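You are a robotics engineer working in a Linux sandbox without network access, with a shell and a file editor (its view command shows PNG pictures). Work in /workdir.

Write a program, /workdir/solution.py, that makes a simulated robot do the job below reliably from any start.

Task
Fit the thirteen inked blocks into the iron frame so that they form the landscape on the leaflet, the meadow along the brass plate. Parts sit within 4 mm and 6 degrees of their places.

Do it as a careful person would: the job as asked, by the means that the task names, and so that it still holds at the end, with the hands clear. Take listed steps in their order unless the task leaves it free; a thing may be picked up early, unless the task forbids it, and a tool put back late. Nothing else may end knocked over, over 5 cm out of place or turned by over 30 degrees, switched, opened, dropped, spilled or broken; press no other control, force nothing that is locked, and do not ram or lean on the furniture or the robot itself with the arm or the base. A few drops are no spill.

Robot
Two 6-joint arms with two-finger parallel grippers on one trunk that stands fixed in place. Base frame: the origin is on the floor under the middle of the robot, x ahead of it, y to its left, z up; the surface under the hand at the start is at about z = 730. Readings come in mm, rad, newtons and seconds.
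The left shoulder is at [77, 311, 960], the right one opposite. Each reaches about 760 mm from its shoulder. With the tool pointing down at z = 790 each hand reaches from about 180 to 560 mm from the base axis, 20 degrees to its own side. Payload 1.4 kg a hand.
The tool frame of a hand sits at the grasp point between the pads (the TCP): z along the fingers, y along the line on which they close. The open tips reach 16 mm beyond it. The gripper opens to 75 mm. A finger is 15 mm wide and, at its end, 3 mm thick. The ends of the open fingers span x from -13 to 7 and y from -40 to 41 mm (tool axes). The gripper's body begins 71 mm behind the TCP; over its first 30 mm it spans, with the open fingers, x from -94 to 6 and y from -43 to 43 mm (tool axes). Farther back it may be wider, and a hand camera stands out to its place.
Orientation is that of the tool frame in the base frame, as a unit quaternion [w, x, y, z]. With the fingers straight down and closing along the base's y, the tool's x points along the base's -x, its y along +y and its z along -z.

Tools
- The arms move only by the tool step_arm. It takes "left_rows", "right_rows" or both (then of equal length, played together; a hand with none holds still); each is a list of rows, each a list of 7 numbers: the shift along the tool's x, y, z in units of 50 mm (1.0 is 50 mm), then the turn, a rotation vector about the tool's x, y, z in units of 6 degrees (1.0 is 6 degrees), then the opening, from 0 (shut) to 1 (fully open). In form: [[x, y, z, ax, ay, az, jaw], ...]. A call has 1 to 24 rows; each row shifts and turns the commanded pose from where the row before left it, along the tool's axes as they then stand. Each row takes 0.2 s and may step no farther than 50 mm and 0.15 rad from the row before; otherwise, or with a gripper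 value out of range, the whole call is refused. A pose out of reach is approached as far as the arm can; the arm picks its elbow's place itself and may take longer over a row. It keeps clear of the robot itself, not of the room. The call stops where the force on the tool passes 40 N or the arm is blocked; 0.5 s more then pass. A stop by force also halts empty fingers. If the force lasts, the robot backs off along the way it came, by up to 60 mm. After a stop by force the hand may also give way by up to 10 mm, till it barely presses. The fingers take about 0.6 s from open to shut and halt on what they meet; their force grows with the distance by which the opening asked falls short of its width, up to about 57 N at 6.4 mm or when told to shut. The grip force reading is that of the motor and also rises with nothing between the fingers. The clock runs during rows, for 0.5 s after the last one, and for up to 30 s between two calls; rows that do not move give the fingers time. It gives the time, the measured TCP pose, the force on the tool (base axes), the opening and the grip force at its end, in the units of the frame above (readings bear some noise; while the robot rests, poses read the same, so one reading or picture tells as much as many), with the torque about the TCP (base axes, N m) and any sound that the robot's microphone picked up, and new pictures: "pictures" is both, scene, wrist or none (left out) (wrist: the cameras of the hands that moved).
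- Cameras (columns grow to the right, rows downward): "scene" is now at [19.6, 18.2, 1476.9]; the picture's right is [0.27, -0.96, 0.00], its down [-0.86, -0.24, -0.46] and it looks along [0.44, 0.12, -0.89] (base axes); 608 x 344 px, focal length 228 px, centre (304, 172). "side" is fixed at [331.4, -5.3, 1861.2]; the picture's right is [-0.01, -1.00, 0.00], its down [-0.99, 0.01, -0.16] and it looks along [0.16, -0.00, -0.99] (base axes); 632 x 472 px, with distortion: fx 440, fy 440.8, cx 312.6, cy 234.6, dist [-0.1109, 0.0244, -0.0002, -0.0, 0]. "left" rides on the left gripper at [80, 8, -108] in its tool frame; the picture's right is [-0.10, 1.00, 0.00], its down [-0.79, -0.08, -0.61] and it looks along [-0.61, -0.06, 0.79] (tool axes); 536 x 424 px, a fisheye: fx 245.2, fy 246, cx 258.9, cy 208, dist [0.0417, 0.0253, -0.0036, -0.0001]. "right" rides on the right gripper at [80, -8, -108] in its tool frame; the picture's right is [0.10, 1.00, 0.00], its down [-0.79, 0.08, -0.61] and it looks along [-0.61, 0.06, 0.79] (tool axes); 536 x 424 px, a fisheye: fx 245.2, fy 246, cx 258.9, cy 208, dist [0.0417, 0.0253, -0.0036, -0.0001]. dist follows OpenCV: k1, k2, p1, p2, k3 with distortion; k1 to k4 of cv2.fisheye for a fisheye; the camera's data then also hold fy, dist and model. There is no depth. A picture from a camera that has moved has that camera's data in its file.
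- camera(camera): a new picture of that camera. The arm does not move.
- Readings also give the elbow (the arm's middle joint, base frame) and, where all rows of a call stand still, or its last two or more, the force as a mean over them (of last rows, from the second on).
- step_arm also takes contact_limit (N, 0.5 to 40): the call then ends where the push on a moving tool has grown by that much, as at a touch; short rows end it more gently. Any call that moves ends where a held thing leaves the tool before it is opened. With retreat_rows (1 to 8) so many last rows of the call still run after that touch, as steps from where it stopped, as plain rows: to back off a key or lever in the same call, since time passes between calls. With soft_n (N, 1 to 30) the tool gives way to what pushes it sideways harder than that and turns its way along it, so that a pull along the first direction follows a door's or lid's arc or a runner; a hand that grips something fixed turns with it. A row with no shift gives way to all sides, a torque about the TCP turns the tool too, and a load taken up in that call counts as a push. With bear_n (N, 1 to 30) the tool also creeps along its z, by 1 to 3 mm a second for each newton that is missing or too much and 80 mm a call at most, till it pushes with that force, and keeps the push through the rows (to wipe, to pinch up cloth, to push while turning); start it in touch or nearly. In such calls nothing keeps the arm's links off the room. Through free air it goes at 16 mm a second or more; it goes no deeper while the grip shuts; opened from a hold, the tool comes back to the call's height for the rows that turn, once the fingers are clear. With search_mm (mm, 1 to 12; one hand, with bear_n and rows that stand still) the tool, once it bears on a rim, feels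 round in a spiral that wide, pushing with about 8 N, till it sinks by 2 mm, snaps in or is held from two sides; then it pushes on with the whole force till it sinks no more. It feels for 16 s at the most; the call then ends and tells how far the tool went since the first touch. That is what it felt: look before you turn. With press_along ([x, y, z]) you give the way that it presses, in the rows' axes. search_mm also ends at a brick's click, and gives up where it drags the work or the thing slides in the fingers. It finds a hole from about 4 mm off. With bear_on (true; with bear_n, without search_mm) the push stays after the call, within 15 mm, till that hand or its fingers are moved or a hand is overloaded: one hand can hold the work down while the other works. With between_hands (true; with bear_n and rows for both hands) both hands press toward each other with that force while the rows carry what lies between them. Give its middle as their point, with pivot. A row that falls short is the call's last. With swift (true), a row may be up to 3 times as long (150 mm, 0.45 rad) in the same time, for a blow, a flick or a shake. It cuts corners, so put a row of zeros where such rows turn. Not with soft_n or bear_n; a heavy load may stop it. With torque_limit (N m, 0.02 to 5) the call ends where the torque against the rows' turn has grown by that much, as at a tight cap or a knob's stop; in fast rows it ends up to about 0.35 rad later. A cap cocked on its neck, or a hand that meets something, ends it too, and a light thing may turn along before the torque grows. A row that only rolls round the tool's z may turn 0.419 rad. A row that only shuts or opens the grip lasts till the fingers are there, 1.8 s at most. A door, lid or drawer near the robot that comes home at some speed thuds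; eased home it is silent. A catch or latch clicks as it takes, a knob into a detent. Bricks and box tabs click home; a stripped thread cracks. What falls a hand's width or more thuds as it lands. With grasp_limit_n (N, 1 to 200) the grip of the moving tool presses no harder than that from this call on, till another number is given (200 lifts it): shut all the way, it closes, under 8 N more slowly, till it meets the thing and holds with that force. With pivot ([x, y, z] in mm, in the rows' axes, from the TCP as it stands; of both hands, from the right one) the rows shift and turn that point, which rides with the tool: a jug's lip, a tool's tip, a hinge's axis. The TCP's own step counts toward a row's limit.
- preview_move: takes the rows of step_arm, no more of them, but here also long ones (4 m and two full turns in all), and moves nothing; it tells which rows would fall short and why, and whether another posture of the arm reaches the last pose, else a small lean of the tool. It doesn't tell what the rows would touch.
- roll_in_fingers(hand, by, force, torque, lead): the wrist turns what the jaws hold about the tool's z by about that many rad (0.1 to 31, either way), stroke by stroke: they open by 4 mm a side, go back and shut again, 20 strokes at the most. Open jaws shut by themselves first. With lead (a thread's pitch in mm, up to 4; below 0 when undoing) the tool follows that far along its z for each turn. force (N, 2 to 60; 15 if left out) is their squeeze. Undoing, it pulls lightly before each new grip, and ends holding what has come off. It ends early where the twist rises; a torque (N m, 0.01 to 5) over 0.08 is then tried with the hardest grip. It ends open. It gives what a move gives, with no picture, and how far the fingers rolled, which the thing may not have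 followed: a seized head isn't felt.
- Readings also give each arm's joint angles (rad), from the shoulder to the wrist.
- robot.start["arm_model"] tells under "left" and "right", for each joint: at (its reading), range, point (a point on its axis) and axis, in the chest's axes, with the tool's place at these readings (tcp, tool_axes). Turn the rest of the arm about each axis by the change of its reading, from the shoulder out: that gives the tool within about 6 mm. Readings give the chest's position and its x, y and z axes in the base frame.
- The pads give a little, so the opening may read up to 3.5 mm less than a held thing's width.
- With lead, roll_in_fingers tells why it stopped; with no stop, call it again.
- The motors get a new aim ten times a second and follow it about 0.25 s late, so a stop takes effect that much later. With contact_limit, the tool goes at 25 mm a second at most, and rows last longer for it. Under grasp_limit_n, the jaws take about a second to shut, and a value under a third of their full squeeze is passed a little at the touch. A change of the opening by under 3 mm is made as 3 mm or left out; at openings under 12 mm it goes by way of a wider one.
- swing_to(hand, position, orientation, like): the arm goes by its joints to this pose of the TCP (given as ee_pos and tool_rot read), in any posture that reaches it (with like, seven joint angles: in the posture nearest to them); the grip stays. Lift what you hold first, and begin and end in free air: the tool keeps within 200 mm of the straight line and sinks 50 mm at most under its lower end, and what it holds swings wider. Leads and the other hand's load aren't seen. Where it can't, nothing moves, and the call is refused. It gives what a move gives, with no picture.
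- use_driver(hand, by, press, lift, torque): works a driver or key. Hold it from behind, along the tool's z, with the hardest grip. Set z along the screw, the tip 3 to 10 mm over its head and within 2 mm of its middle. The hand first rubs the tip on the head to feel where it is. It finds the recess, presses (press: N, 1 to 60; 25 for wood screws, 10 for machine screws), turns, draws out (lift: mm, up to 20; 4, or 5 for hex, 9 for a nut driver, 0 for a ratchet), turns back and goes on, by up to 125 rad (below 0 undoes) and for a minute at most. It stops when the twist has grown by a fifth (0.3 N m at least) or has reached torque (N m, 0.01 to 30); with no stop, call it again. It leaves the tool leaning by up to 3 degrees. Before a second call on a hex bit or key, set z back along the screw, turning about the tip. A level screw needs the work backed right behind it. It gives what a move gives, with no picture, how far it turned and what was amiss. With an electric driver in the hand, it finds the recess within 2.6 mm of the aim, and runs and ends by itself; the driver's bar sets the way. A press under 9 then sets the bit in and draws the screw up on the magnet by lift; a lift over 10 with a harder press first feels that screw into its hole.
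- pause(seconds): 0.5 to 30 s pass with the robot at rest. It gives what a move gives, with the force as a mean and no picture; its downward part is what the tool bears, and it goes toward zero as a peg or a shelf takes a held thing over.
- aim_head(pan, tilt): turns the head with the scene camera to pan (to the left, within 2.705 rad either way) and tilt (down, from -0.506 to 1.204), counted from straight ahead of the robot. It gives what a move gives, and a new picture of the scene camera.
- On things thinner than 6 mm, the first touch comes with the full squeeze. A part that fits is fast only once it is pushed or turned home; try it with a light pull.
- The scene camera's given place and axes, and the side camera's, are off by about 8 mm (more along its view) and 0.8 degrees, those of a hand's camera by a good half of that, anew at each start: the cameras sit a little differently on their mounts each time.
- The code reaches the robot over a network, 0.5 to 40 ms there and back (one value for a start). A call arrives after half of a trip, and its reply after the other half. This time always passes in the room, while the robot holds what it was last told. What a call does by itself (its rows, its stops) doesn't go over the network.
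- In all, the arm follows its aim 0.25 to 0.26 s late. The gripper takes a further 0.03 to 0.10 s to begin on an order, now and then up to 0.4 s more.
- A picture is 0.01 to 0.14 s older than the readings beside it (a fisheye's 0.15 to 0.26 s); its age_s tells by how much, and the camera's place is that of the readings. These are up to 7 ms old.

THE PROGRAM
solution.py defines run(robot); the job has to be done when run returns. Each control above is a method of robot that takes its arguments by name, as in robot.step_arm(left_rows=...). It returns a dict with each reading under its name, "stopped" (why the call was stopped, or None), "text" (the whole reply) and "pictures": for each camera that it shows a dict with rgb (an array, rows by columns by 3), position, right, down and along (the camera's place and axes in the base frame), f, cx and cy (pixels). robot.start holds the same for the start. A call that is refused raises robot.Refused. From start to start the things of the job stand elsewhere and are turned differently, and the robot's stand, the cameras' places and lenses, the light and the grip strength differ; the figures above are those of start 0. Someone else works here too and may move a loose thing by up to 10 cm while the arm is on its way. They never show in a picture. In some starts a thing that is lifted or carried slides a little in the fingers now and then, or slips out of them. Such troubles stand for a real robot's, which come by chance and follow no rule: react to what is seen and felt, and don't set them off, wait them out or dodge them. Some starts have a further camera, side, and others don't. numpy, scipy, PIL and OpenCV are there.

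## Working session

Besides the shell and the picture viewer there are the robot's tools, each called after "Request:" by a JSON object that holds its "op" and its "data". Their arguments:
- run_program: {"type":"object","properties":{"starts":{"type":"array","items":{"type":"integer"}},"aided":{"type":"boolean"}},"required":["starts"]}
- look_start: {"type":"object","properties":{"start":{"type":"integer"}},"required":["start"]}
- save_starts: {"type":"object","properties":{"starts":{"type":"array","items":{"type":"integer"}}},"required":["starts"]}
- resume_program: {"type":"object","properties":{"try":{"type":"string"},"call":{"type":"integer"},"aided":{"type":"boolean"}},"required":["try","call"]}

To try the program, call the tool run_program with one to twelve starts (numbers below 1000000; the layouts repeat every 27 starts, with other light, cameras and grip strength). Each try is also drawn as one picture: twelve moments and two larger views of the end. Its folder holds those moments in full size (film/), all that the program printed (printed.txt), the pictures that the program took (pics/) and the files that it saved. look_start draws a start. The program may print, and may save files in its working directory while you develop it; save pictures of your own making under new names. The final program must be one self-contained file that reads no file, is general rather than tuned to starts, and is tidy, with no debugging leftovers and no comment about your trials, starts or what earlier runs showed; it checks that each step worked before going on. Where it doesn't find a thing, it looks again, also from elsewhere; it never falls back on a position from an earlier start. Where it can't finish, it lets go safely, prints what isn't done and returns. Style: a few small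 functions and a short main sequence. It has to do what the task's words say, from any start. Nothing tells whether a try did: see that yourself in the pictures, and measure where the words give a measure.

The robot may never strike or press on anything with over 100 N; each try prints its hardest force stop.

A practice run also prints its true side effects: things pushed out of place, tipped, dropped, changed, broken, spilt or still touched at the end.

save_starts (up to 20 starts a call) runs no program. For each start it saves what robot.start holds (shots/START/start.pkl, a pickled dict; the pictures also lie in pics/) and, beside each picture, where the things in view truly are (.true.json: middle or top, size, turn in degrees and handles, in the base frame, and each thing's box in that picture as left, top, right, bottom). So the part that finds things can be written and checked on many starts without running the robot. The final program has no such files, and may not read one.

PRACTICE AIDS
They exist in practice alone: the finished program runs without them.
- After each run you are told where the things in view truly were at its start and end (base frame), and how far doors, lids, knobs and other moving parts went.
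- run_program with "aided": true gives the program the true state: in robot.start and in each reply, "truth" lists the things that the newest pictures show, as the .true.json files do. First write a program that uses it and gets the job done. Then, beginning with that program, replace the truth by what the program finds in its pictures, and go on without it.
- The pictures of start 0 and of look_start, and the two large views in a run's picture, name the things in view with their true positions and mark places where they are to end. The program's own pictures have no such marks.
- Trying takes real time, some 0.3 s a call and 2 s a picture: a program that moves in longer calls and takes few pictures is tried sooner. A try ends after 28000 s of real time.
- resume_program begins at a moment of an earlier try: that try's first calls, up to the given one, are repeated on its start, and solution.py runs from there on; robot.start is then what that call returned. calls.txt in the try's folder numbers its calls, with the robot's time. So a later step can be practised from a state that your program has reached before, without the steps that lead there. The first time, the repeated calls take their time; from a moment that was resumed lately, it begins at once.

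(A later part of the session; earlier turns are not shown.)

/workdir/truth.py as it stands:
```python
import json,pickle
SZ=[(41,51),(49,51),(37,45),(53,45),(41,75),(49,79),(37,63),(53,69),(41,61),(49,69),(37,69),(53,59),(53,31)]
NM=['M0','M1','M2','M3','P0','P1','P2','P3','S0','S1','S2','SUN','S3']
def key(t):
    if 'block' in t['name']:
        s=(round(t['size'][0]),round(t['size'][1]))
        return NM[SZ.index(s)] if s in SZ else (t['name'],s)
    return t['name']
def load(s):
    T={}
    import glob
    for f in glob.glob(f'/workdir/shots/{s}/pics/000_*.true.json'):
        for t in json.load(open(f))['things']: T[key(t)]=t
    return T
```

View /workdir/v/a.png

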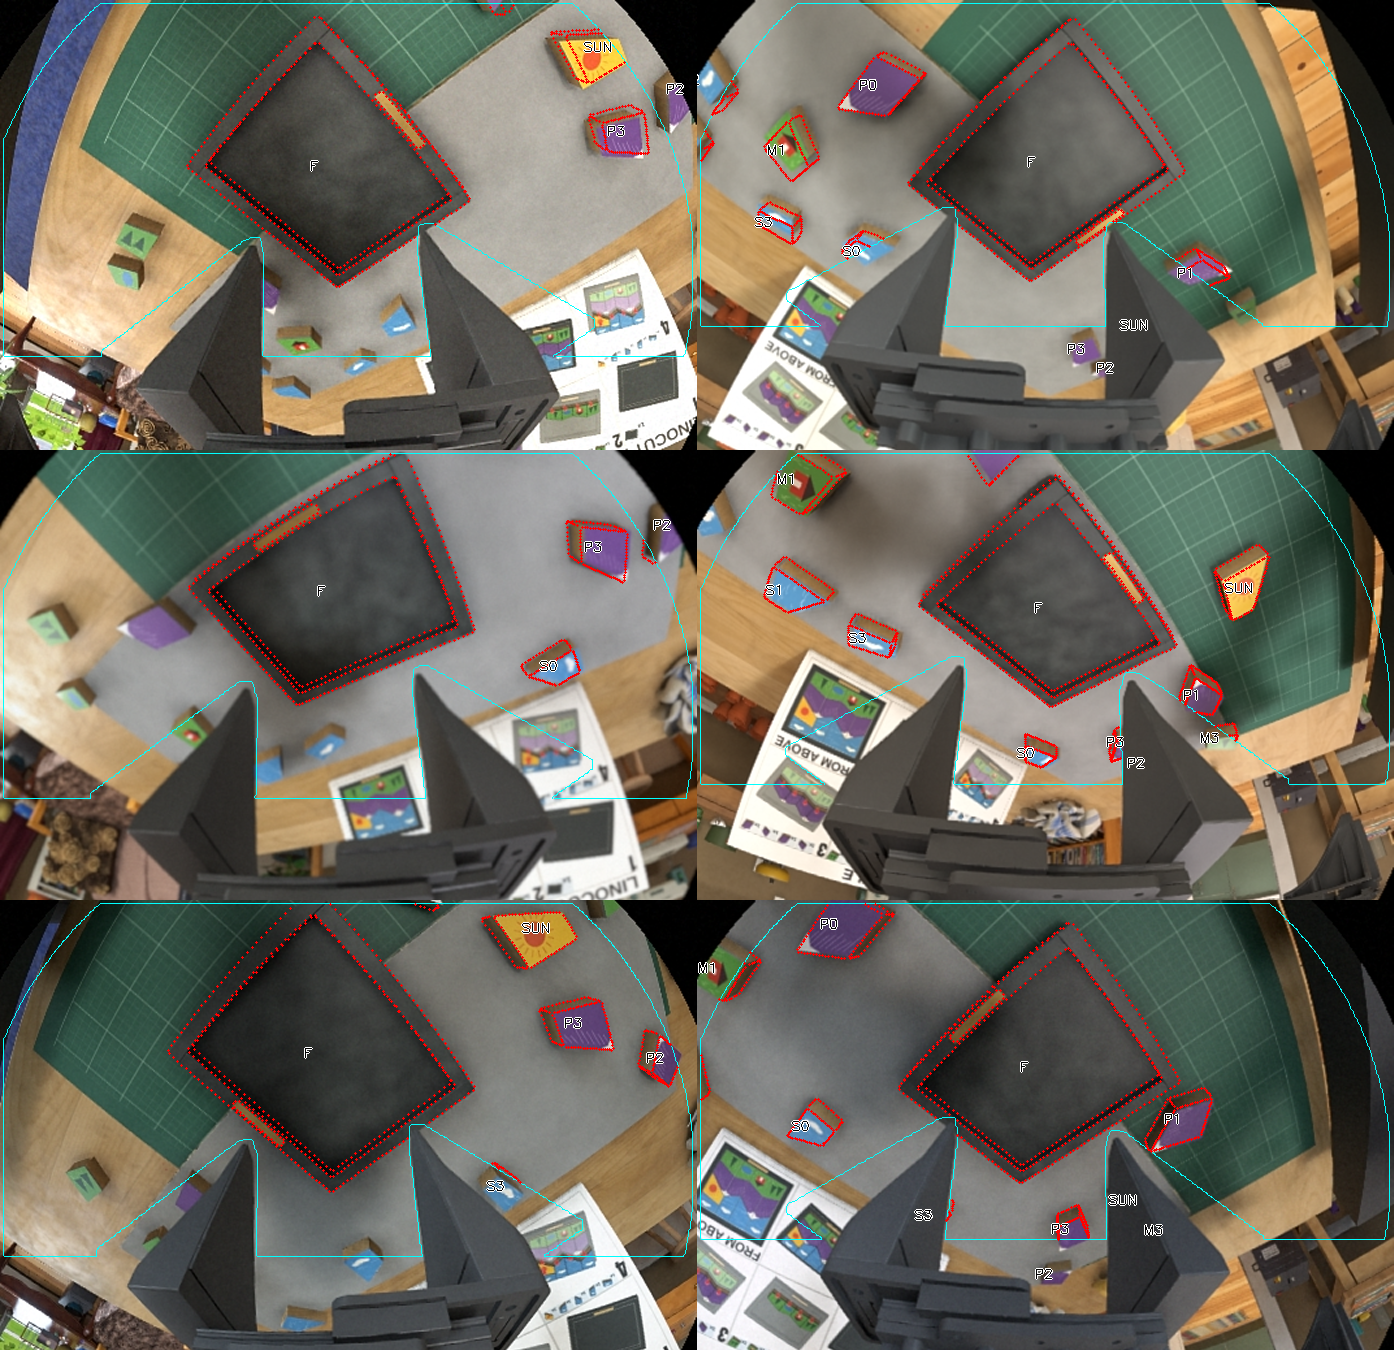

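```bash
cd /workdir && ls && ls src runs && cat build.sh && cat src/p0_head.py src/p1_geometry.py src/p2_shapes.py
```

```text
a3.py
a4.py
b1.py
b2.py
b3.py
build.sh
cam.py
dev.py
exp1.py
exp2.py
exp3.py
exp_head.py
kin.py
mont.py
pics
runs
shots
solution.py
src
start0
t1.py
t2.py
t3.py
t4.py
t5.py
t6.py
trk.py
truth.py
v
vis.py
runs:
003_start0
004_start0
005_start0
006_start12
006_start15
006_start19
006_start26
006_start3
006_start31
006_start40
006_start47
006_start50
006_start52
006_start6
006_start8

src:
p0_head.py
p1_geometry.py
p2_shapes.py
p3_arm.py
p4_vision.py
p5_scene.py
x_collect.py
#!/bin/bash
# usage: build.sh [extra dev files]
cd /workdir/src && cat p[0-9]_*.py "$@" > ../solution.py
"""Fits the thirteen linocut blocks into the iron frame.

Units are mm and rad; a pose is a 4 x 4 matrix. The hand cameras measure the
blocks and the frame, and with them how far each arm lies off its readings.
Each block is then slid against its neighbours and let down into its place.
"""
import cv2
import numpy as np
from numpy.linalg import inv, norm
from scipy.linalg import block_diag
from scipy.spatial.transform import Rotation


# ---------------------------------------------------------------- geometry

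UP = np.array([0., 0., 1.])


def rigid(rotation=np.eye(3), position=(0, 0, 0)):
    shape = np.broadcast_shapes(np.shape(rotation)[:-2], np.shape(position)[:-1])
    pose = np.zeros(shape + (4, 4))
    pose[..., :3, :3], pose[..., :3, 3], pose[..., 3, 3] = rotation, position, 1
    return pose


def skew(v):
    return np.cross(np.eye(3), np.asarray(v, float)[..., None, :])


def to_pose(step):
    """The pose of a shift and a rotation vector, six numbers in all."""
    step = np.asarray(step, float)
    k, angle = skew(step[..., 3:]), norm(step[..., 3:], axis=-1)[..., None, None] + 1e-12
    return rigid(np.eye(3) + np.sin(angle) / angle * k + (1 - np.cos(angle)) / angle ** 2 * k @ k,
                 step[..., :3])


def to_step(pose):
    r = pose[..., :3, :3]
    axis = (r - r.swapaxes(-1, -2))[..., [2, 0, 1], [1, 2, 0]] / 2
    sine = norm(axis, axis=-1) + 1e-12
    angle = np.arctan2(sine, (np.trace(r, axis1=-2, axis2=-1) - 1) / 2)
    return np.concatenate([pose[..., :3, 3], axis * (angle / sine)[..., None]], -1)


def shift(x=0., y=0., z=0.):
    return rigid(position=np.stack(np.broadcast_arrays(x, y, z), -1))


def turn(axis, angle):
    return to_pose(np.multiply.outer(angle, np.eye(6)[3 + 'xyz'.index(axis)]))


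def adjoint(pose):
    r = pose[:3, :3]
    return np.block([[r, skew(pose[:3, 3]) @ r], [np.zeros((3, 3)), r]])


def apply(pose, points):
    return np.asarray(points, float) @ pose[..., :3, :3].swapaxes(-1, -2) + (
        pose[:3, 3] if pose.ndim == 2 else pose[..., None, :3, 3])


def spread(shifts, degrees):
    """The covariance of a pose from its deviations along and about x, y and z."""
    return np.diag(np.r_[np.ones(3) * shifts, np.ones(3) * np.radians(degrees)] ** 2)


def pointing_down(yaw, tilt):
    """The hand with its fingers leaning by tilt toward the direction yaw."""
    return turn('z', yaw) @ turn('y', np.pi - np.asarray(tilt))


# ---------------------------------------------------------------- the puzzle

# Frame axes: x along the brass plate, y away from it, origin in the middle of the underside.
COLUMNS = np.array([0, 42, 92, 130, 184]) - 92.
HORIZONS = np.array([[0] * 5, [40, 52, 36, 46, 30], [88, 116, 80, 100, 66], [150] * 5]) - 75.
SUN_TOP = np.array([126, 118]) - 75.
HEIGHT, FLOOR, WALL = 22., 5., 16.
BRASS = (-30, 30, -86.5, -78)
TABLE, TOPS = 730., 757.
# Hue range, least saturation and least value of each ink.
INKS = {'meadow': (75, 135, .25, .15), 'mountain': (255, 310, .2, .12),
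        'sky': (190, 228, .25, .2), 'sun': (36, 60, .5, .3)}


def rectangle(left, right, bottom, top):
    return np.array([[left, bottom], [right, bottom], [right, top], [left, top]], float)


def at_height(outline, z):
    return np.c_[outline, np.full(len(outline), z)]


def outward(outline):
    along = np.roll(outline, -1, 0) - outline
    return np.c_[along[:, 1], -along[:, 0]] / norm(along, axis=1)[:, None]


def prism(outline, low, high):
    """A convex solid as rows of outward normal and distance."""
    normals = outward(outline)
    return np.vstack([np.c_[at_height(normals, 0), (normals * outline).sum(1)], [0, 0, 1, high], [0, 0, -1, -low]])


def edge_points(starts, ends, weight, gap):
    """Points along edges, as rows of place, direction and weight."""
    rows = []
    for a, b in zip(starts, ends):
        length = norm(b - a)
        rows += [[*(a + (b - a) * t / length), *((b - a) / length), weight]
                 for t in np.linspace(2.5, length - 2.5, max(2, int(length / gap)))]
    return np.array(rows)


def rim(outline, z, weight, gap):
    corners = at_height(outline, z)
    return edge_points(corners, np.roll(corners, -1, 0), weight, gap)


class Block:
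    """One block. Its axes are the frame's, with the origin in the middle of its inked face."""

    def __init__(self, ink, column, below, above):
        corners = np.c_[COLUMNS[[column, column + 1, column + 1, column]], [*below, *above[::-1]]]
        corners += .3 * np.array([[1, 1], [-1, 1], [-1, -1], [1, -1]])
        self.name, self.ink, self.column = f'{ink} block {column + 1}', ink, column
        self.outline = corners - corners.mean(0)
        self.home = shift(*corners.mean(0), FLOOR + HEIGHT)
        self.solids = [prism(self.outline, -HEIGHT, 0)]
        self.edges = np.vstack([rim(self.outline, 0, 1, 3), rim(self.outline, -HEIGHT, .4, 4),
                                edge_points(at_height(self.outline, -HEIGHT), at_height(self.outline, -2), .4, 4)])


class Frame:
    name = 'frame'
    outline, inner = rectangle(-106.3, 106.3, -89.3, 89.3), rectangle(-92.3, 92.3, -75.3, 75.3)

    def __init__(self):
        self.solids = [prism(np.array([self.outline[i - 1], self.outline[i], self.inner[i], self.inner[i - 1]]), 0, WALL)
                       for i in range(4)]
        self.edges = np.vstack([rim(self.outline, WALL, 1, 5), rim(self.inner, WALL, .7, 5), rim(self.outline, 0, .4, 6),
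                                rim(self.inner, FLOOR, .4, 6), rim(rectangle(*BRASS), WALL + 1, .7, 4)])


def puzzle():
    """The blocks in the leaflet's order, row by row, each row from its right end."""
    blocks = []
    for row, ink in enumerate(['meadow', 'mountain', 'sky']):
        for column in 3, 2, 1, 0:
            below, above = HORIZONS[row:row + 2, column:column + 2]
            if (row, column) == (2, 3):
                blocks.append(Block('sun', column, below, SUN_TOP))
                below = SUN_TOP
            blocks.append(Block(ink, column, below, above))
    return blocks


BLOCKS, FRAME = puzzle(), Frame()
```

```bash
cd /workdir && cat src/p3_arm.py
```

```text
# ---------------------------------------------------------------- arms

JOINTS = [0, 1, 3, 4, 5, 6]
OPEN = 75.
# How an arm may lie off its readings: the joints' zeros, their give under
# weight, the shoulder's place, the hand's seat, and a rest that varies with posture.
WANDER = spread(1.5, .25)
ARM_DOUBT = block_diag(np.eye(6) * .05 ** 2, np.eye(6) * .03 ** 2, spread(8, .6), spread(7, .8), WANDER)


class Setback(Exception):
    """A step has not worked out."""


def camera_pose(picture):
    axes = np.transpose([picture['right'], picture['down'], picture['along']])
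    return rigid(Rotation.from_matrix(axes).as_matrix(), picture['position'])


class Arm:
    """One arm, moved through its joint angles."""

    def __init__(self, robot, side):
        start, model = robot.start, robot.start['arm_model'][side]
        chest = rigid(np.transpose(start['chest axes']), start['chest position'])
        self.robot, self.side, self.sign = robot, side, 1 if side == 'left' else -1
        self.zero, self.limits = np.take(model['at'], JOINTS), np.take(model['range'], JOINTS, 0)
        self.points = apply(chest, np.take(model['point'], JOINTS, 0))
        self.axes = np.take(model['axis'], JOINTS, 0) @ chest[:3, :3].T
        self.axes /= norm(self.axes, axis=1)[:, None]
        self.tool = chest @ rigid(np.transpose(model['tool_axes']), model['tcp'])
        self.screws = rigid(skew(self.axes), np.cross(self.points, self.axes)) * [[1], [1], [1], [0]]
        self.errors = np.zeros(len(ARM_DOUBT))
        self.lag = np.outer([-1, 1], [.005, .015, .008, .006, .006, .007])
        self.read(start)
        self.aim, self.opening, self.parked = self.joints, OPEN, False
        self.mount = inv(self.reading) @ camera_pose(start['pictures'][side])
        self.tips, self.tips_known, self.open_views = np.eye(4), False, []

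    def read(self, reply):
        turned = Rotation.from_quat(np.roll(reply[self.side + '_tool_rot'], -1))
        self.reading = rigid(turned.as_matrix(), reply[self.side + '_ee_pos'])
        self.width = reply[self.side + '_width']
        self.joints = np.take(reply[self.side + '_joint angles'], JOINTS)
        self.joints = self.joints + self.correction(self.joints, self.chain(self.joints)[0], self.reading)

    def chain(self, joints):
        """The pose that the robot reads at these joint angles, and its Jacobian."""
        pose, axes, points = np.eye(4), [], []
        for i, screw in enumerate(self.screws):
            angle = (joints[..., i] - self.zero[i])[..., None, None]
            pose = pose @ (np.eye(4) + np.sin(angle) * screw + (1 - np.cos(angle)) * (screw @ screw))
            axes.append(pose[..., :3, :3] @ self.axes[i])
            points.append(pose[..., :3, :3] @ self.points[i] + pose[..., :3, 3])
        pose, axes, points = pose @ self.tool, np.stack(axes, -2), np.stack(points, -2)
        speeds = np.cross(axes, pose[..., None, :3, 3] - points)
        return pose, np.concatenate([speeds, axes], -1).swapaxes(-1, -2)

    def wrist(self, joints, errors):
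        pose, jacobian = self.chain(joints)
        lever = pose[..., None, :3, :3] @ [-35., 0, -110]
        load = (jacobian[..., 2, :] + np.cross(jacobian[..., 3:, :].swapaxes(-1, -2), lever)[..., 2]) / 400
        pose = self.chain(joints + errors[..., :6] + errors[..., 6:12] * load)[0]
        shoulder = shift(*self.points[0])
        return (shoulder @ to_pose(errors[..., 12:18]) @ inv(shoulder) @ pose
                @ to_pose(errors[..., 18:24] + errors[..., 24:]))

    def hand(self, joints=None):
        """Where the hand truly is, as far as the pictures have shown."""
        return self.wrist(self.joints if joints is None else joints, self.errors) @ self.tips

    def eye(self):
        """The pose of the hand's camera, and how it depends on the arm's errors."""
        pose = self.wrist(self.joints, self.errors) @ self.mount
        others = self.wrist(self.joints, self.errors + 1e-4 * np.eye(len(self.errors))) @ self.mount
        return pose, to_step(inv(pose) @ others).T / 1e-4

    def correction(self, joints, pose, goal):
        """The damped change of the joints that takes pose toward goal."""
        scale = np.array([1, 1, 1, 200, 200, 200.])[:, None]
        miss = to_step(rigid(goal[..., :3, :3] @ pose[..., :3, :3].swapaxes(-1, -2), (goal - pose)[..., :3, 3]))
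        jacobian = self.chain(joints)[1] * scale
        back = jacobian.swapaxes(-1, -2)
        step = np.linalg.solve(back @ jacobian + 25 * np.eye(6), back @ (miss[..., None] * scale))[..., 0]
        return step / np.maximum(1, np.abs(step).max(-1, keepdims=True) / .6)

    def solve(self, goals, margin=.05):
        """Joint angles that put the hand at the goals, and whether they do."""
        low, high = self.limits[:, 0] + margin + [0, 0, .25, 0, 0, 0], self.limits[:, 1] - margin
        joints = np.array([0, 1, 1, 1, 1.57, 0]) - np.multiply.outer(
            self.heading(goals[..., :3, 3]), [self.sign, 0, 0, 0, 0, 0])
        for _ in range(12):
            joints = np.clip(joints + self.correction(joints, self.hand(joints), goals), low, high)
        miss = to_step(inv(goals) @ self.hand(joints))
        return joints, norm(miss * [1, 1, 1, 200, 200, 200], axis=-1) < 1

    def heading(self, places):
        away = places - self.points[0]
        return np.arctan2(away[..., 1], away[..., 0])

    def play(self, aims, **options):
        """Command these joint angles, one to a row."""
        poses = self.chain(np.vstack([self.aim, aims]))[0]
        rows = np.c_[to_step(inv(poses[:-1]) @ poses[1:]) / np.repeat([50, np.radians(6)], 3),
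                     np.full(len(aims), self.opening / OPEN)]
        self.aim, self.parked = aims[-1], False
        for first in range(0, len(rows), 24):
            reply = self.robot.step_arm(**{self.side + '_rows': rows[first:first + 24].tolist()}, **options)
            self.read(reply)
            if reply['stopped'] or 'short by' in reply['text']:
                self.aim = self.joints
                raise Setback(f"the {self.side} arm stopped: {reply['stopped'] or 'out of reach'}")

    def glide(self, goal, pace=30., free=True):
        """Move straight in the joints, each commanded ahead by what its friction holds back."""
        start, way = self.joints, (goal > self.joints).astype(int)
        moving = np.abs(goal - start) > .0015
        ends = self.chain(np.array([start, goal]))[0]
        probe = self.chain(np.linspace(start, goal, 9))[0]
        length = np.abs(to_step(inv(probe[:-1]) @ probe[1:]) * [1, 1, 1, 370, 370, 370])
        count = int(8 * max(norm(length[:, :3], axis=1).max(), norm(length[:, 3:], axis=1).max()) / pace) + 2
        parts = np.cumsum(np.minimum(np.minimum(np.arange(1, count + 1), np.arange(count, 0, -1)), 2))[:, None]
        path = start + (goal - start) * parts / parts[-1]
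        poses = self.chain(path)[0]
        dip = np.maximum(ends[:, 2, 3].min() - poses[:, 2, 3], 0)
        path += self.correction(path, poses, shift(z=dip) @ poses)
        aims = np.where(moving, path + self.lag[way, range(6)], self.aim + path - goal)
        self.play(np.clip(aims, self.limits[:, 0] + .01, self.limits[:, 1] - .01))
        if free:
            self.lag[way, range(6)] += .35 * moving * (self.aim - self.joints - self.lag[way, range(6)])

    def move(self, goal, within=10., pace=30., free=True):
        """Take the hand to a pose, correcting by the readings until it is within so many mm."""
        joints, reached = self.solve(goal, .03)
        if not reached:
            raise Setback(f'the {self.side} arm does not reach far enough')
        for _ in range(5):
            self.glide(joints, pace, free)
            if norm(to_step(inv(goal) @ self.hand()) * [1, 1, 1, 80, 80, 80]) < within:
                break

    def set_opening(self, opening):
        self.opening = float(np.clip(opening, 0, OPEN))
        self.play(np.array([self.aim] * 4))

    def park(self):
        """Go to the side of the table; this also resets the robot's commanded pose."""
        if not self.parked:
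            rest = shift(250, 420 * self.sign, 950) @ pointing_down(.3 * self.sign, 0)
            self.move(rest, within=50)
            self.aim = self.joints
            self.read(self.robot.swing_to(
                hand=self.side, position=self.reading[:3, 3].tolist(),
                orientation=np.roll(Rotation.from_matrix(self.reading[:3, :3]).as_quat(), 1).tolist()))
            self.parked = True

    def snapshot(self):
        return self.robot.camera(camera=self.side)['pictures'][self.side]
```

```bash
cd /workdir && cat src/p4_vision.py
```

```text
# ---------------------------------------------------------------- pictures

NUDGES = to_pose(np.vstack([np.zeros(6), np.eye(6) * 1e-4]))


class View:
    """One picture; free marks the pixels that show the room rather than the hand."""

    def __init__(self, picture):
        self.lens = picture
        self.rgb = cv2.GaussianBlur(picture['rgb'].astype(np.float32), (0, 0), .6)
        self.centre = np.array([picture['cx'], picture['cy']])
        self.focus = np.array([picture['f'], picture.get('fy', picture['f'])])
        self.free = np.zeros(self.rgb.shape[:2], np.uint8)
        self.free[3:-3, 3:-3] = 1

    def radius(self, angle):
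        k = self.lens.get('dist', np.zeros(4))
        if self.lens.get('model') == 'fisheye':
            return angle * np.polyval([*k[3::-1], 1], np.minimum(angle, 1.6) ** 2)
        slope = np.tan(np.minimum(angle, 1.2))
        return slope * np.polyval([k[1], k[0], 1], slope ** 2)

    def project(self, points):
        off = norm(points[..., :2], axis=-1, keepdims=True) + 1e-9
        return self.centre + self.focus * points[..., :2] / off * self.radius(np.arctan2(off, points[..., 2:]))

    def rays(self, pixels):
        flat, angles = (pixels - self.centre) / self.focus, np.linspace(0, 1.2, 300)
        off = norm(flat, axis=-1, keepdims=True) + 1e-9
        angle = np.interp(off, self.radius(angles), angles)
        return np.concatenate([flat / off * np.sin(angle), np.cos(angle)], -1)

    def on_level(self, eye, pixels, z):
        rays = self.rays(pixels) @ eye[:3, :3].T
        return eye[:3, 3] + rays * (z - eye[2, 3]) / np.minimum(rays[..., 2:], -1e-3)

    def pixels(self, poses, points):
        """Where points of a thing show, and how that changes with its pose."""
        shown = self.project(apply(poses[..., None, :, :] @ NUDGES, points))
        return shown[..., 0, :, :], np.moveaxis(shown[..., 1:, :, :] - shown[..., :1, :, :], -3, -1) / 1e-4

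    def sample(self, image, pixels, mode=cv2.INTER_LINEAR):
        flat = pixels.reshape(len(pixels), -1, 2).astype(np.float32)
        return cv2.remap(image, flat, None, mode).reshape(pixels.shape[:-1] + image.shape[2:])

    def is_free(self, pixels):
        return self.sample(self.free, pixels, cv2.INTER_NEAREST) > 0

    def mask_hand(self, hand, width, margin):
        """Rule out the fingers and the gripper's body; hand is its pose in the camera's axes."""
        taken = np.ones_like(self.free)
        cv2.circle(taken, self.centre.astype(int), int(1.14 * self.focus[0]), 0, -1)
        taken[int(self.project(apply(hand, [[0, 0, -48]]))[0, 1]):] = 1
        for side in 1, -1:
            corners = self.project(apply(hand, (FINGER + [0, width / 2, 0]) * [1, side, 1]))
            cv2.fillConvexPoly(taken, cv2.convexHull(corners.round().astype(np.int32)), 1)
        self.free[cv2.dilate(taken, np.ones((2 * margin + 1,) * 2, np.uint8)) > 0] = 0

    def patches(self, least):
        """The inked patches of at least so many pixels: ink, outline, and whether it is whole."""
        hue, saturation, value = cv2.split(cv2.cvtColor(self.rgb / 255, cv2.COLOR_RGB2HSV))
        inside = cv2.erode(self.free, np.ones((3, 3), np.uint8))
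        for ink, (low, high, pale, dark) in INKS.items():
            mask = ((hue > low) & (hue < high) & (saturation > pale) & (value > dark)) * self.free
            mask = cv2.morphologyEx(mask, cv2.MORPH_CLOSE, np.ones((3, 3), np.uint8))
            for outline in cv2.findContours(mask, cv2.RETR_EXTERNAL, cv2.CHAIN_APPROX_NONE)[0]:
                hull = cv2.convexHull(outline)
                if cv2.contourArea(hull) >= least and len(hull) >= 4:
                    yield ink, hull, inside[outline[:, 0, 1], outline[:, 0, 0]].mean() > .9


FINGER = np.array([[3, 0, 16], [3, 3, 16], [-6, 0, 16], [-14, 0, 2], [-45, 0, -50], [7, 0, -50], [7, 40, -50], [7, 6, 0]])


def hidden(points, eye, solid):
    """Which of the points the convex solid hides from the eye."""
    room, speed = solid[:, 3] - .3 - solid[:, :3] @ eye, (points - eye) @ solid[:, :3].T
    part = room / np.where(np.abs(speed) < 1e-9, 1e-9, speed)
    return np.where(speed < 0, part, 0).max(1) < np.minimum(np.where(speed >= 0, part, 1).min(1), 1)


def visible_edges(view, thing, pose, others):
    points = apply(pose, thing.edges[:, :3])
    shown = view.is_free(view.project(points))
    for other, place in {**others, thing: pose}.items():
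        if norm(place[:3, 3] - pose[:3, 3]) < 220:
            back = inv(place)
            for solid in other.solids:
                shown &= ~hidden(apply(back, points), back[:3, 3], solid)
    return thing.edges[shown]


def contrast(view, pixels, normals, steps):
    """How sharply the colour changes across an edge, at these steps to its side."""
    along = np.multiply.outer([-1.5, 0, 1.5], normals[:, ::-1] * [1, -1]).transpose(1, 0, 2)
    spots = pixels[:, None, None] + steps[:, None, None] * normals[:, None, None] + along[:, None]
    before, after = (view.sample(view.rgb, spots + side * normals[:, None, None]).mean(2) for side in (-.6, .6))
    return norm(after - before, axis=-1) / np.sqrt((after + before).mean(-1) / 2 + 20)


def edge_lines(view, pose, edges):
    pixels, slopes = view.pixels(pose, edges[:, :3])
    along = np.einsum('nij,nj->ni', slopes[..., :3], edges[:, 3:6])
    normals = along[:, ::-1] * [-1, 1] / norm(along, axis=1)[:, None]
    return pixels, normals, np.einsum('ni,nij->nj', normals, slopes)


def edge_offsets(view, pixels, normals, reach):
    """How far aside the picture shows each edge point, and how clearly (0 to 1)."""
    steps = np.arange(-reach - .5, reach + .6, .5)
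    change = contrast(view, pixels, normals, steps)
    before, here, after = change[:, :-2], change[:, 1:-1], change[:, 2:]
    merit = ((here >= before) & (here > after)) * np.sqrt(here) * np.exp(-(steps[1:-1] / reach) ** 2)
    best = np.arange(len(merit)), merit.argmax(1)
    fine = (before - after)[best] / np.minimum((before - 2 * here + after)[best], -1e-6) / 4
    clear = (merit[best] > 0) * np.clip((here[best] - .2) / .8, 0, 1)
    return steps[1:-1][best[1]] + np.clip(fine, -.5, .5), clear


class Sighting:
    """A thing's pose in a camera's axes, fitted to its edges in one picture."""

    def __init__(self, view, thing, start, expected, doubt, others):
        self.thing, self.pose, self.match, self.shown, self.score = thing, start, 0., 0., -9.
        belief = inv(doubt)
        for reach in 4, 3, 2, 2:
            edges = visible_edges(view, thing, self.pose, others)
            main = edges[:, 6] == 1
            if main.sum() < 10:
                self.match, self.score = 0., -9.
                return
            pixels, normals, slopes = edge_lines(view, self.pose, edges)
            offsets, clear = edge_offsets(view, pixels, normals, reach)
            back, step = to_step(inv(self.pose) @ expected), np.zeros(6)
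            for scale in reach * np.array([.6, .4, .3, .25]):
                weights = edges[:, 6] * clear / (1 + ((offsets - slopes @ step) / scale) ** 2)
                self.information = 2 * slopes.T @ (slopes * weights[:, None])
                step = np.linalg.solve(self.information + belief, 2 * slopes.T @ (weights * offsets) + belief @ back)
            self.pose = self.pose @ to_pose(step)
            agree = clear * np.exp(-((offsets - slopes @ step) / .8) ** 2)
            self.match, self.shown = agree[main].mean(), main.sum() / (thing.edges[:, 6] == 1).sum()
            self.score = np.average(agree, weights=edges[:, 6]) - .01 * (back - step) @ belief @ (back - step)


def recognise(view, eye, doubt, ink, hull, choices, others):
    """Sightings of the blocks that an inked patch may be, the likeliest first."""
    corners = cv2.approxPolyN(hull.astype(np.float32), 4).reshape(4, 2)
    flat = view.on_level(eye, corners, TOPS)[:, :2] @ [1, 1j]
    if np.imag(np.conj(flat[1] - flat[0]) * (flat[2] - flat[1])) < 0:
        corners, flat = corners[::-1], flat[::-1]
    guesses = []
    for block in (block for block in choices if block.ink == ink):
        order = (np.arange(4)[:, None] + np.arange(4)) % 4
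        yaws = np.angle((flat[order] - flat.mean()) @ (block.outline @ [1, -1j]))
        expected = inv(eye) @ shift(flat.mean().real, flat.mean().imag, TOPS) @ turn('z', yaws)
        poses, belief = expected, inv(doubt)
        for _ in range(5):
            pixels, slopes = view.pixels(poses, at_height(block.outline, 0))
            miss, slopes = (corners[order] - pixels).reshape(4, 8, 1), slopes.reshape(4, 8, 6)
            back, across = to_step(inv(poses) @ expected)[..., None], slopes.swapaxes(1, 2)
            poses = poses @ to_pose(np.linalg.solve(across @ slopes + belief, across @ miss + belief @ back)[..., 0])
        costs = (miss ** 2).sum((1, 2)) + (back * (belief @ back)).sum((1, 2))
        guesses += [(costs[i], block, poses[i], expected[i]) for i in range(4)]
    guesses.sort(key=lambda guess: guess[0])
    sightings = [Sighting(view, block, pose, expected, doubt, others)
                 for cost, block, pose, expected in guesses[:4] if cost < min(guesses[0][0] + 40, 150)]
    return sorted((s for s in sightings if s.match > 0), key=lambda s: -s.score)


def track(view, thing, expected, doubt, others):
    """The best sighting of a thing near where it is expected."""
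    edges = visible_edges(view, thing, expected, others)
    starts = [expected]
    if len(edges) >= 10:
        pixels, normals, slopes = edge_lines(view, expected, edges)
        table = np.minimum(contrast(view, pixels, normals, np.arange(-30., 31)), 2) * edges[:, 6:]
        table = cv2.GaussianBlur(table, (7, 1), 1.2)
        draws = np.random.default_rng(0).normal(size=(4000, 6)) * np.linspace(.3, 1.5, 4000)[:, None]
        draws = draws @ np.linalg.cholesky(doubt).T
        merit = table[np.arange(len(edges)), np.clip(draws @ slopes.T + 30.5, 0, 60).astype(int)].sum(1)
        starts += list(expected @ to_pose(draws[np.argsort(-merit)[:5]]))
    return max((Sighting(view, thing, start, expected, doubt, others) for start in starts), key=lambda s: s.score)


def brass_lead(view, pose):
    """How much more like brass the plate's place looks than the wall across from it."""
    plate = at_height(np.c_[np.linspace(-25, 25, 11), np.full(11, np.mean(BRASS[2:]))], WALL + 1)
    pixels = view.project(apply(pose, [plate, plate * [-1, -1, 1]]))
    colours, free = view.sample(view.rgb, pixels), view.is_free(pixels)
    gold = ((colours[..., 0] - colours[..., 2]) / (colours.mean(-1) + 30) * free).sum(1) / (free.sum(1) + .1)
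    return gold[0] - gold[1]


def outline_frame(view, eye):
    """The frame's rough pose: where a ring of its size is darkest against its surroundings."""
    xs, ys = np.arange(120., 800, 3), np.arange(-400., 400, 3)
    pixels = view.project(apply(inv(eye), np.dstack(np.broadcast_arrays(xs[:, None], ys, TOPS - 10))))
    light, free = view.sample(view.rgb, pixels).max(2), view.is_free(pixels)
    usual = np.median(light[free])
    light = np.where(free, np.clip(light / usual, .5, .9), .8)
    grid, best = np.dstack(np.mgrid[-53:54, -53:54]) * 3., []
    for yaw in np.radians(np.arange(0, 180, 3)):
        beyond = (np.abs(grid @ turn('z', yaw)[:2, :2]) - FRAME.outline[2]).max(2)
        outside, ring = np.abs(beyond - 9) < 6, np.abs(beyond + 7) < 6
        merit = cv2.filter2D(light, -1, outside / outside.sum() - ring / ring.sum())[40:-40, 40:-40]
        i, j = np.unravel_index(merit.argmax(), merit.shape)
        best.append((merit[i, j], xs[i + 40], ys[j + 40], yaw))
    merit, x, y, yaw = max(best)
    return shift(x, y, TOPS - 19) @ turn('z', yaw)


def find_tips(arm, views):
    """Where the fingertips sit against the camera, from pictures with the hand open."""
    light = np.log(np.percentile([view.rgb.max(2) for view in views], 80, axis=0).astype(np.float32) + 10)
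    wedge = cv2.fillConvexPoly(np.ones((25, 25), np.float32), np.int32([[11, 7], [13, 7], [16, 15], [16, 24], [0, 24]]), 0)
    rays = []
    for side in -1, 1:
        u, v = views[0].project(apply(inv(arm.mount), [TIP * [1, side, 1]]))[0].astype(int)
        merit = cv2.matchTemplate(light[v - 37:v + 48, u - 42:u + 43], wedge[:, ::-side].copy(), cv2.TM_CCOEFF_NORMED)
        peak = cv2.minMaxLoc(cv2.resize(merit, None, fx=9, fy=9, interpolation=cv2.INTER_CUBIC))[3]
        rays.append(arm.mount[:3, :3] @ views[0].rays((np.array(peak) - 4) / 9 + [u - 30, v - 30]))
    lengths = np.linalg.lstsq(np.c_[-rays[0], rays[1]], [0, 2 * TIP[1], 0])[0]
    return shift(*arm.mount[:3, 3] + lengths @ rays / 2 - TIP * [1, 0, 1])


TIP = np.array([2., 38.5, 16.])
```

```bash
cd /workdir && cat src/p5_scene.py src/x_collect.py dev.py b3.py
```

```text
# ---------------------------------------------------------------- the scene

LOOSE = spread([40, 40, 12], [10, 10, 40])
SIGHTING_ERROR = spread(.2, .2)


class Scene:
    """Where the things are and how the arms err, kept up to date by a Kalman filter."""

    def __init__(self, robot):
        self.robot, self.arms = robot, [Arm(robot, 'left'), Arm(robot, 'right')]
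        owners, sizes = [*self.arms, FRAME, *BLOCKS], [len(ARM_DOUBT)] * 2 + [6] * (len(BLOCKS) + 1)
        self.slots = {owner: slice(end - size, end) for owner, size, end in zip(owners, sizes, np.cumsum(sizes))}
        self.doubt = block_diag(ARM_DOUBT, ARM_DOUBT, *[LOOSE] * (len(BLOCKS) + 1))
        self.poses, self.seated = {}, []
        self.last_seen_from = {arm: arm.joints for arm in self.arms}

    def look(self, arm):
        view = View(arm.snapshot())
        margin = 3 if arm.tips_known else 12
        view.mask_hand(inv(arm.mount) @ arm.tips, arm.width, margin)
        if not arm.tips_known:
            arm.open_views.append(view)
        keep = .97 * np.exp(-norm(arm.joints - self.last_seen_from[arm]) / .5)
        rest = slice(self.slots[arm].stop - 6, self.slots[arm].stop)
        self.last_seen_from[arm] = arm.joints
        arm.errors[-6:] *= keep
        self.doubt[rest] *= keep
        self.doubt[:, rest] *= keep
        self.doubt[rest, rest] += (1 - keep ** 2) * WANDER
        for thing in self.poses:
            self.unsettle(thing, spread(.1, .05))
        return view

    def unsettle(self, thing, doubt):
        self.doubt[self.slots[thing], self.slots[thing]] += doubt

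    def put(self, thing, pose, doubt):
        """Start afresh with a thing at this pose."""
        slot = self.slots[thing]
        self.doubt[slot], self.doubt[:, slot] = 0, 0
        self.doubt[slot, slot], self.poses[thing] = doubt, pose

    def expect(self, arm, thing):
        """A thing's pose in the arm's camera, its covariance, and its Jacobian by the state."""
        eye, slopes = arm.eye()
        pose, jacobian = inv(eye) @ self.poses[thing], np.zeros((6, len(self.doubt)))
        jacobian[:, self.slots[arm]], jacobian[:, self.slots[thing]] = -adjoint(inv(pose)) @ slopes, np.eye(6)
        return pose, jacobian @ self.doubt @ jacobian.T, jacobian

    def learn(self, arm, sighting):
        """Take a sighting in, unless it is far from what was expected."""
        pose, doubt, jacobian = self.expect(arm, sighting.thing)
        miss = to_step(inv(pose) @ sighting.pose)
        weight = inv(doubt + SIGHTING_ERROR + inv(sighting.information + 1e-6 * np.eye(6)))
        if miss @ weight @ miss > 40:
            return False
        link = self.doubt @ jacobian.T
        change = link @ weight @ miss
        self.doubt -= link @ weight @ link.T
        self.doubt = (self.doubt + self.doubt.T) / 2
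        for each in self.arms:
            each.errors += change[self.slots[each]]
        for thing in self.poses:
            self.poses[thing] = self.poses[thing] @ to_pose(change[self.slots[thing]])
        return True

    def seen_by(self, arm):
        back = inv(arm.eye()[0])
        return {thing: back @ pose for thing, pose in self.poses.items()}

    def spot_blocks(self, arm, view):
        """Take in the loose blocks that a picture shows plainly."""
        loose = [block for block in BLOCKS if block not in self.seated]
        for ink, hull, whole in view.patches(300):
            eye = arm.eye()[0]
            if not whole or norm(view.on_level(eye, hull.mean(0), TOPS) - eye[:3, 3]) > 350:
                continue
            best, *rivals = recognise(view, eye, LOOSE, ink, hull, loose, {}) or [None]
            if best is None or best.score < .78:
                continue
            block, pose = best.thing, eye @ best.pose
            if block in self.poses and self.learn(arm, best):
                continue
            if all(best.score > rival.score + .04 for rival in rivals):
                for other in loose:
                    if other in self.poses and norm((self.poses[other] - pose)[:3, 3]) < 20:
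                        del self.poses[other]
                level = shift(*pose[:2, 3], TOPS) @ turn('z', np.arctan2(pose[1, 0], pose[0, 0]))
                self.put(block, level, LOOSE)
                self.learn(arm, best)

    def follow(self, arm, view, thing, extra=0., cover={}):
        """Find a known thing in a picture again; gives the sighting if it is a good one."""
        pose, doubt, _ = self.expect(arm, thing)
        sighting = track(view, thing, pose, doubt + spread(.4, .4) + extra, {**self.seen_by(arm), **cover})
        if sighting.match > .6 and sighting.shown > .2:
            self.unsettle(thing, extra)
            if self.learn(arm, sighting):
                return sighting

import pickle,time
def viewpoint(arm,spot,height=200):
    hands=pointing_down(arm.heading(spot),np.radians([0,10,20,25,30,35,40]))
    rays=(hands@arm.mount)[:,:3,:3]@[0,-.34,.94]
    hands[:,:3,3]=spot+rays*height/rays[:,2:]-(hands@arm.mount)[:,:3,3]
    q,ok=arm.solve(hands)
    return hands[ok.argmax()] if ok.any() else None
def run(robot):
    t0=time.time();LOG=[]
    arms=[Arm(robot,'left'),Arm(robot,'right')]
    try:
        for a in arms: a.park()
        r=robot.aim_head(pan=0,tilt=1.05); LOG.append(dict(side='scene',pic=r['pictures']['scene']))
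        tr={str(t['size'])+t['name'] if 'size' in t else t['name']:t for t in robot.start['truth']+r['truth']}
        tr=list(tr.values())
        F=[t for t in tr if t['name']=='iron frame'][0]
        for a in arms:
            B=sorted([t for t in tr if 'block' in t['name'] and (t['centre'][1]+.5)*a.sign>0],key=lambda t:-t['centre'][1]*a.sign)
            for b in B+[F]:
                spot=np.array([*b['centre'][:2],758.])
                G=viewpoint(a,spot,260 if b is F else 200)
                if G is None: print('no view',spot); continue
                a.move(G)
                LOG.append(dict(side=a.side,joints=a.joints,width=a.width,pic=a.snapshot(),spot=spot,frame=b is F,miss=to_step(inv(G)@a.hand())))
            print(np.round(a.lag*1e3))
            a.park()
    finally:
        pickle.dump((robot.start,tr,LOG),open('log.pkl','wb')); print('real',time.time()-t0)
import pickle,json,glob,sys,time
from solution import *
import truth
from mont import mont
np.set_printoptions(precision=2,suppress=True,linewidth=200)
SHORT=dict(zip(BLOCKS,'M3 M2 M1 M0 P3 P2 P1 P0 SUN S3 S2 S1 S0'.split())); SHORT[FRAME]='F'
BY={v:k for k,v in SHORT.items()}
def true_poses(tr):
    W={}
    for t in tr:
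        k=truth.key(t)
        if k=='iron frame': W[FRAME]=shift(*t['centre'][:2],t['centre'][2]-8.3)@turn('z',np.radians(t['yaw']))
        elif k in BY:
            b=BY[k]; c=(b.outline.min(0)+b.outline.max(0))/2
            W[b]=shift(*t['centre'])@turn('z',np.radians(t['yaw']))@shift(-c[0],-c[1],11)
    return W
def tilts(tr): return {BY[truth.key(t)]:t['tilt'] for t in tr if truth.key(t) in BY}
class Fake:
    def __init__(s,start): s.start=start
def draw(view,sights,scale=2,colour=(255,0,0)):
    im=cv2.resize(view.lens['rgb'],None,fx=scale,fy=scale,interpolation=cv2.INTER_CUBIC)
    m=cv2.resize(view.free,None,fx=scale,fy=scale,interpolation=cv2.INTER_NEAREST)
    im[cv2.Canny(m*255,50,100)>0]=(0,255,255)
    for thing,pose,label in sights:
        E=visible_edges(view,thing,pose,{t:p for t,p,_ in sights})
        for u in view.project(apply(pose,E[:,:3])): cv2.circle(im,tuple(((u+.5)*scale-.5).round().astype(int)),1,colour,-1)
        u=view.project(pose[:3,3][None])[0]*scale; cv2.putText(im,label,(int(u[0])-20,int(u[1])),0,.45,(255,255,255),2);cv2.putText(im,label,(int(u[0])-20,int(u[1])),0,.45,(0,0,0),1)
    return im
STARTS=[3,6,8,12,15,19,26,31,40,47,50,52]
from dev import *
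ims=[]
for s in STARTS:
    st,tr,LOG=pickle.load(open(f'runs/006_start{s}/log.pkl','rb')); W=true_poses(tr); TL=tilts(tr)
    S=Scene(Fake(st)); arms={a.side:a for a in S.arms}
    v=View(LOG[0]['pic']);eye=camera_pose(LOG[0]['pic']);F=outline_frame(v,eye)
    g=track(v,FRAME,inv(eye)@F,spread([4,4,6],[2,2,2]),{})
    F=eye@g.pose@turn('z',np.pi*(brass_lead(v,g.pose)<0))
    S.put(FRAME,F,spread([12,12,10],[2,2,2]))
    inn=[];fr=[];t=time.time()
    for k,e in enumerate(LOG[1:],1):
        a=arms[e['side']];a.joints=e['joints'];a.snapshot=lambda:e['pic']
        v=S.look(a); pre=S.seen_by(a); S.spot_blocks(a,v); post=S.seen_by(a)
        if len(a.open_views)>=5 and not a.tips_known: a.tips=find_tips(a,a.open_views);a.tips_known=True
        d=[norm((pre[b]-post[b])[:3,3]) for b in pre if b is not FRAME and norm(post[b][:3,3])<280 and post[b][2,3]>100]
        inn.append(max(d) if d else 0)
        if e['frame']:
            p0=S.expect(a,FRAME)[0]; g=S.follow(a,v,FRAME); fr.append((g.match,g.shown,norm((p0-g.pose)[:3,3])) if g else (0,0,0))
            if s in(15,40,52): ims.append(draw(v,[(b,p,SHORT[b]) for b,p in S.seen_by(a).items()],1.3)[:450])
    E=np.array([to_step(S.poses[b])[:3]-to_step(W[b])[:3] for b in S.poses]); 
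    A=np.array([np.degrees(to_step(inv(W[b])@S.poses[b])[3:]) for b in S.poses if TL.get(b,0)==0])
    print(s,'%.1fs'%(time.time()-t),'missing',[SHORT[b] for b in BLOCKS if b not in S.poses],'pos',E.mean(0).round(1),E.std(0).round(1),'ang',np.abs(A).max(0).round(1),'frame',np.array(fr).ravel())
    print('    inn',np.round(inn,1))
mont(ims,2,'v/a.png')
```

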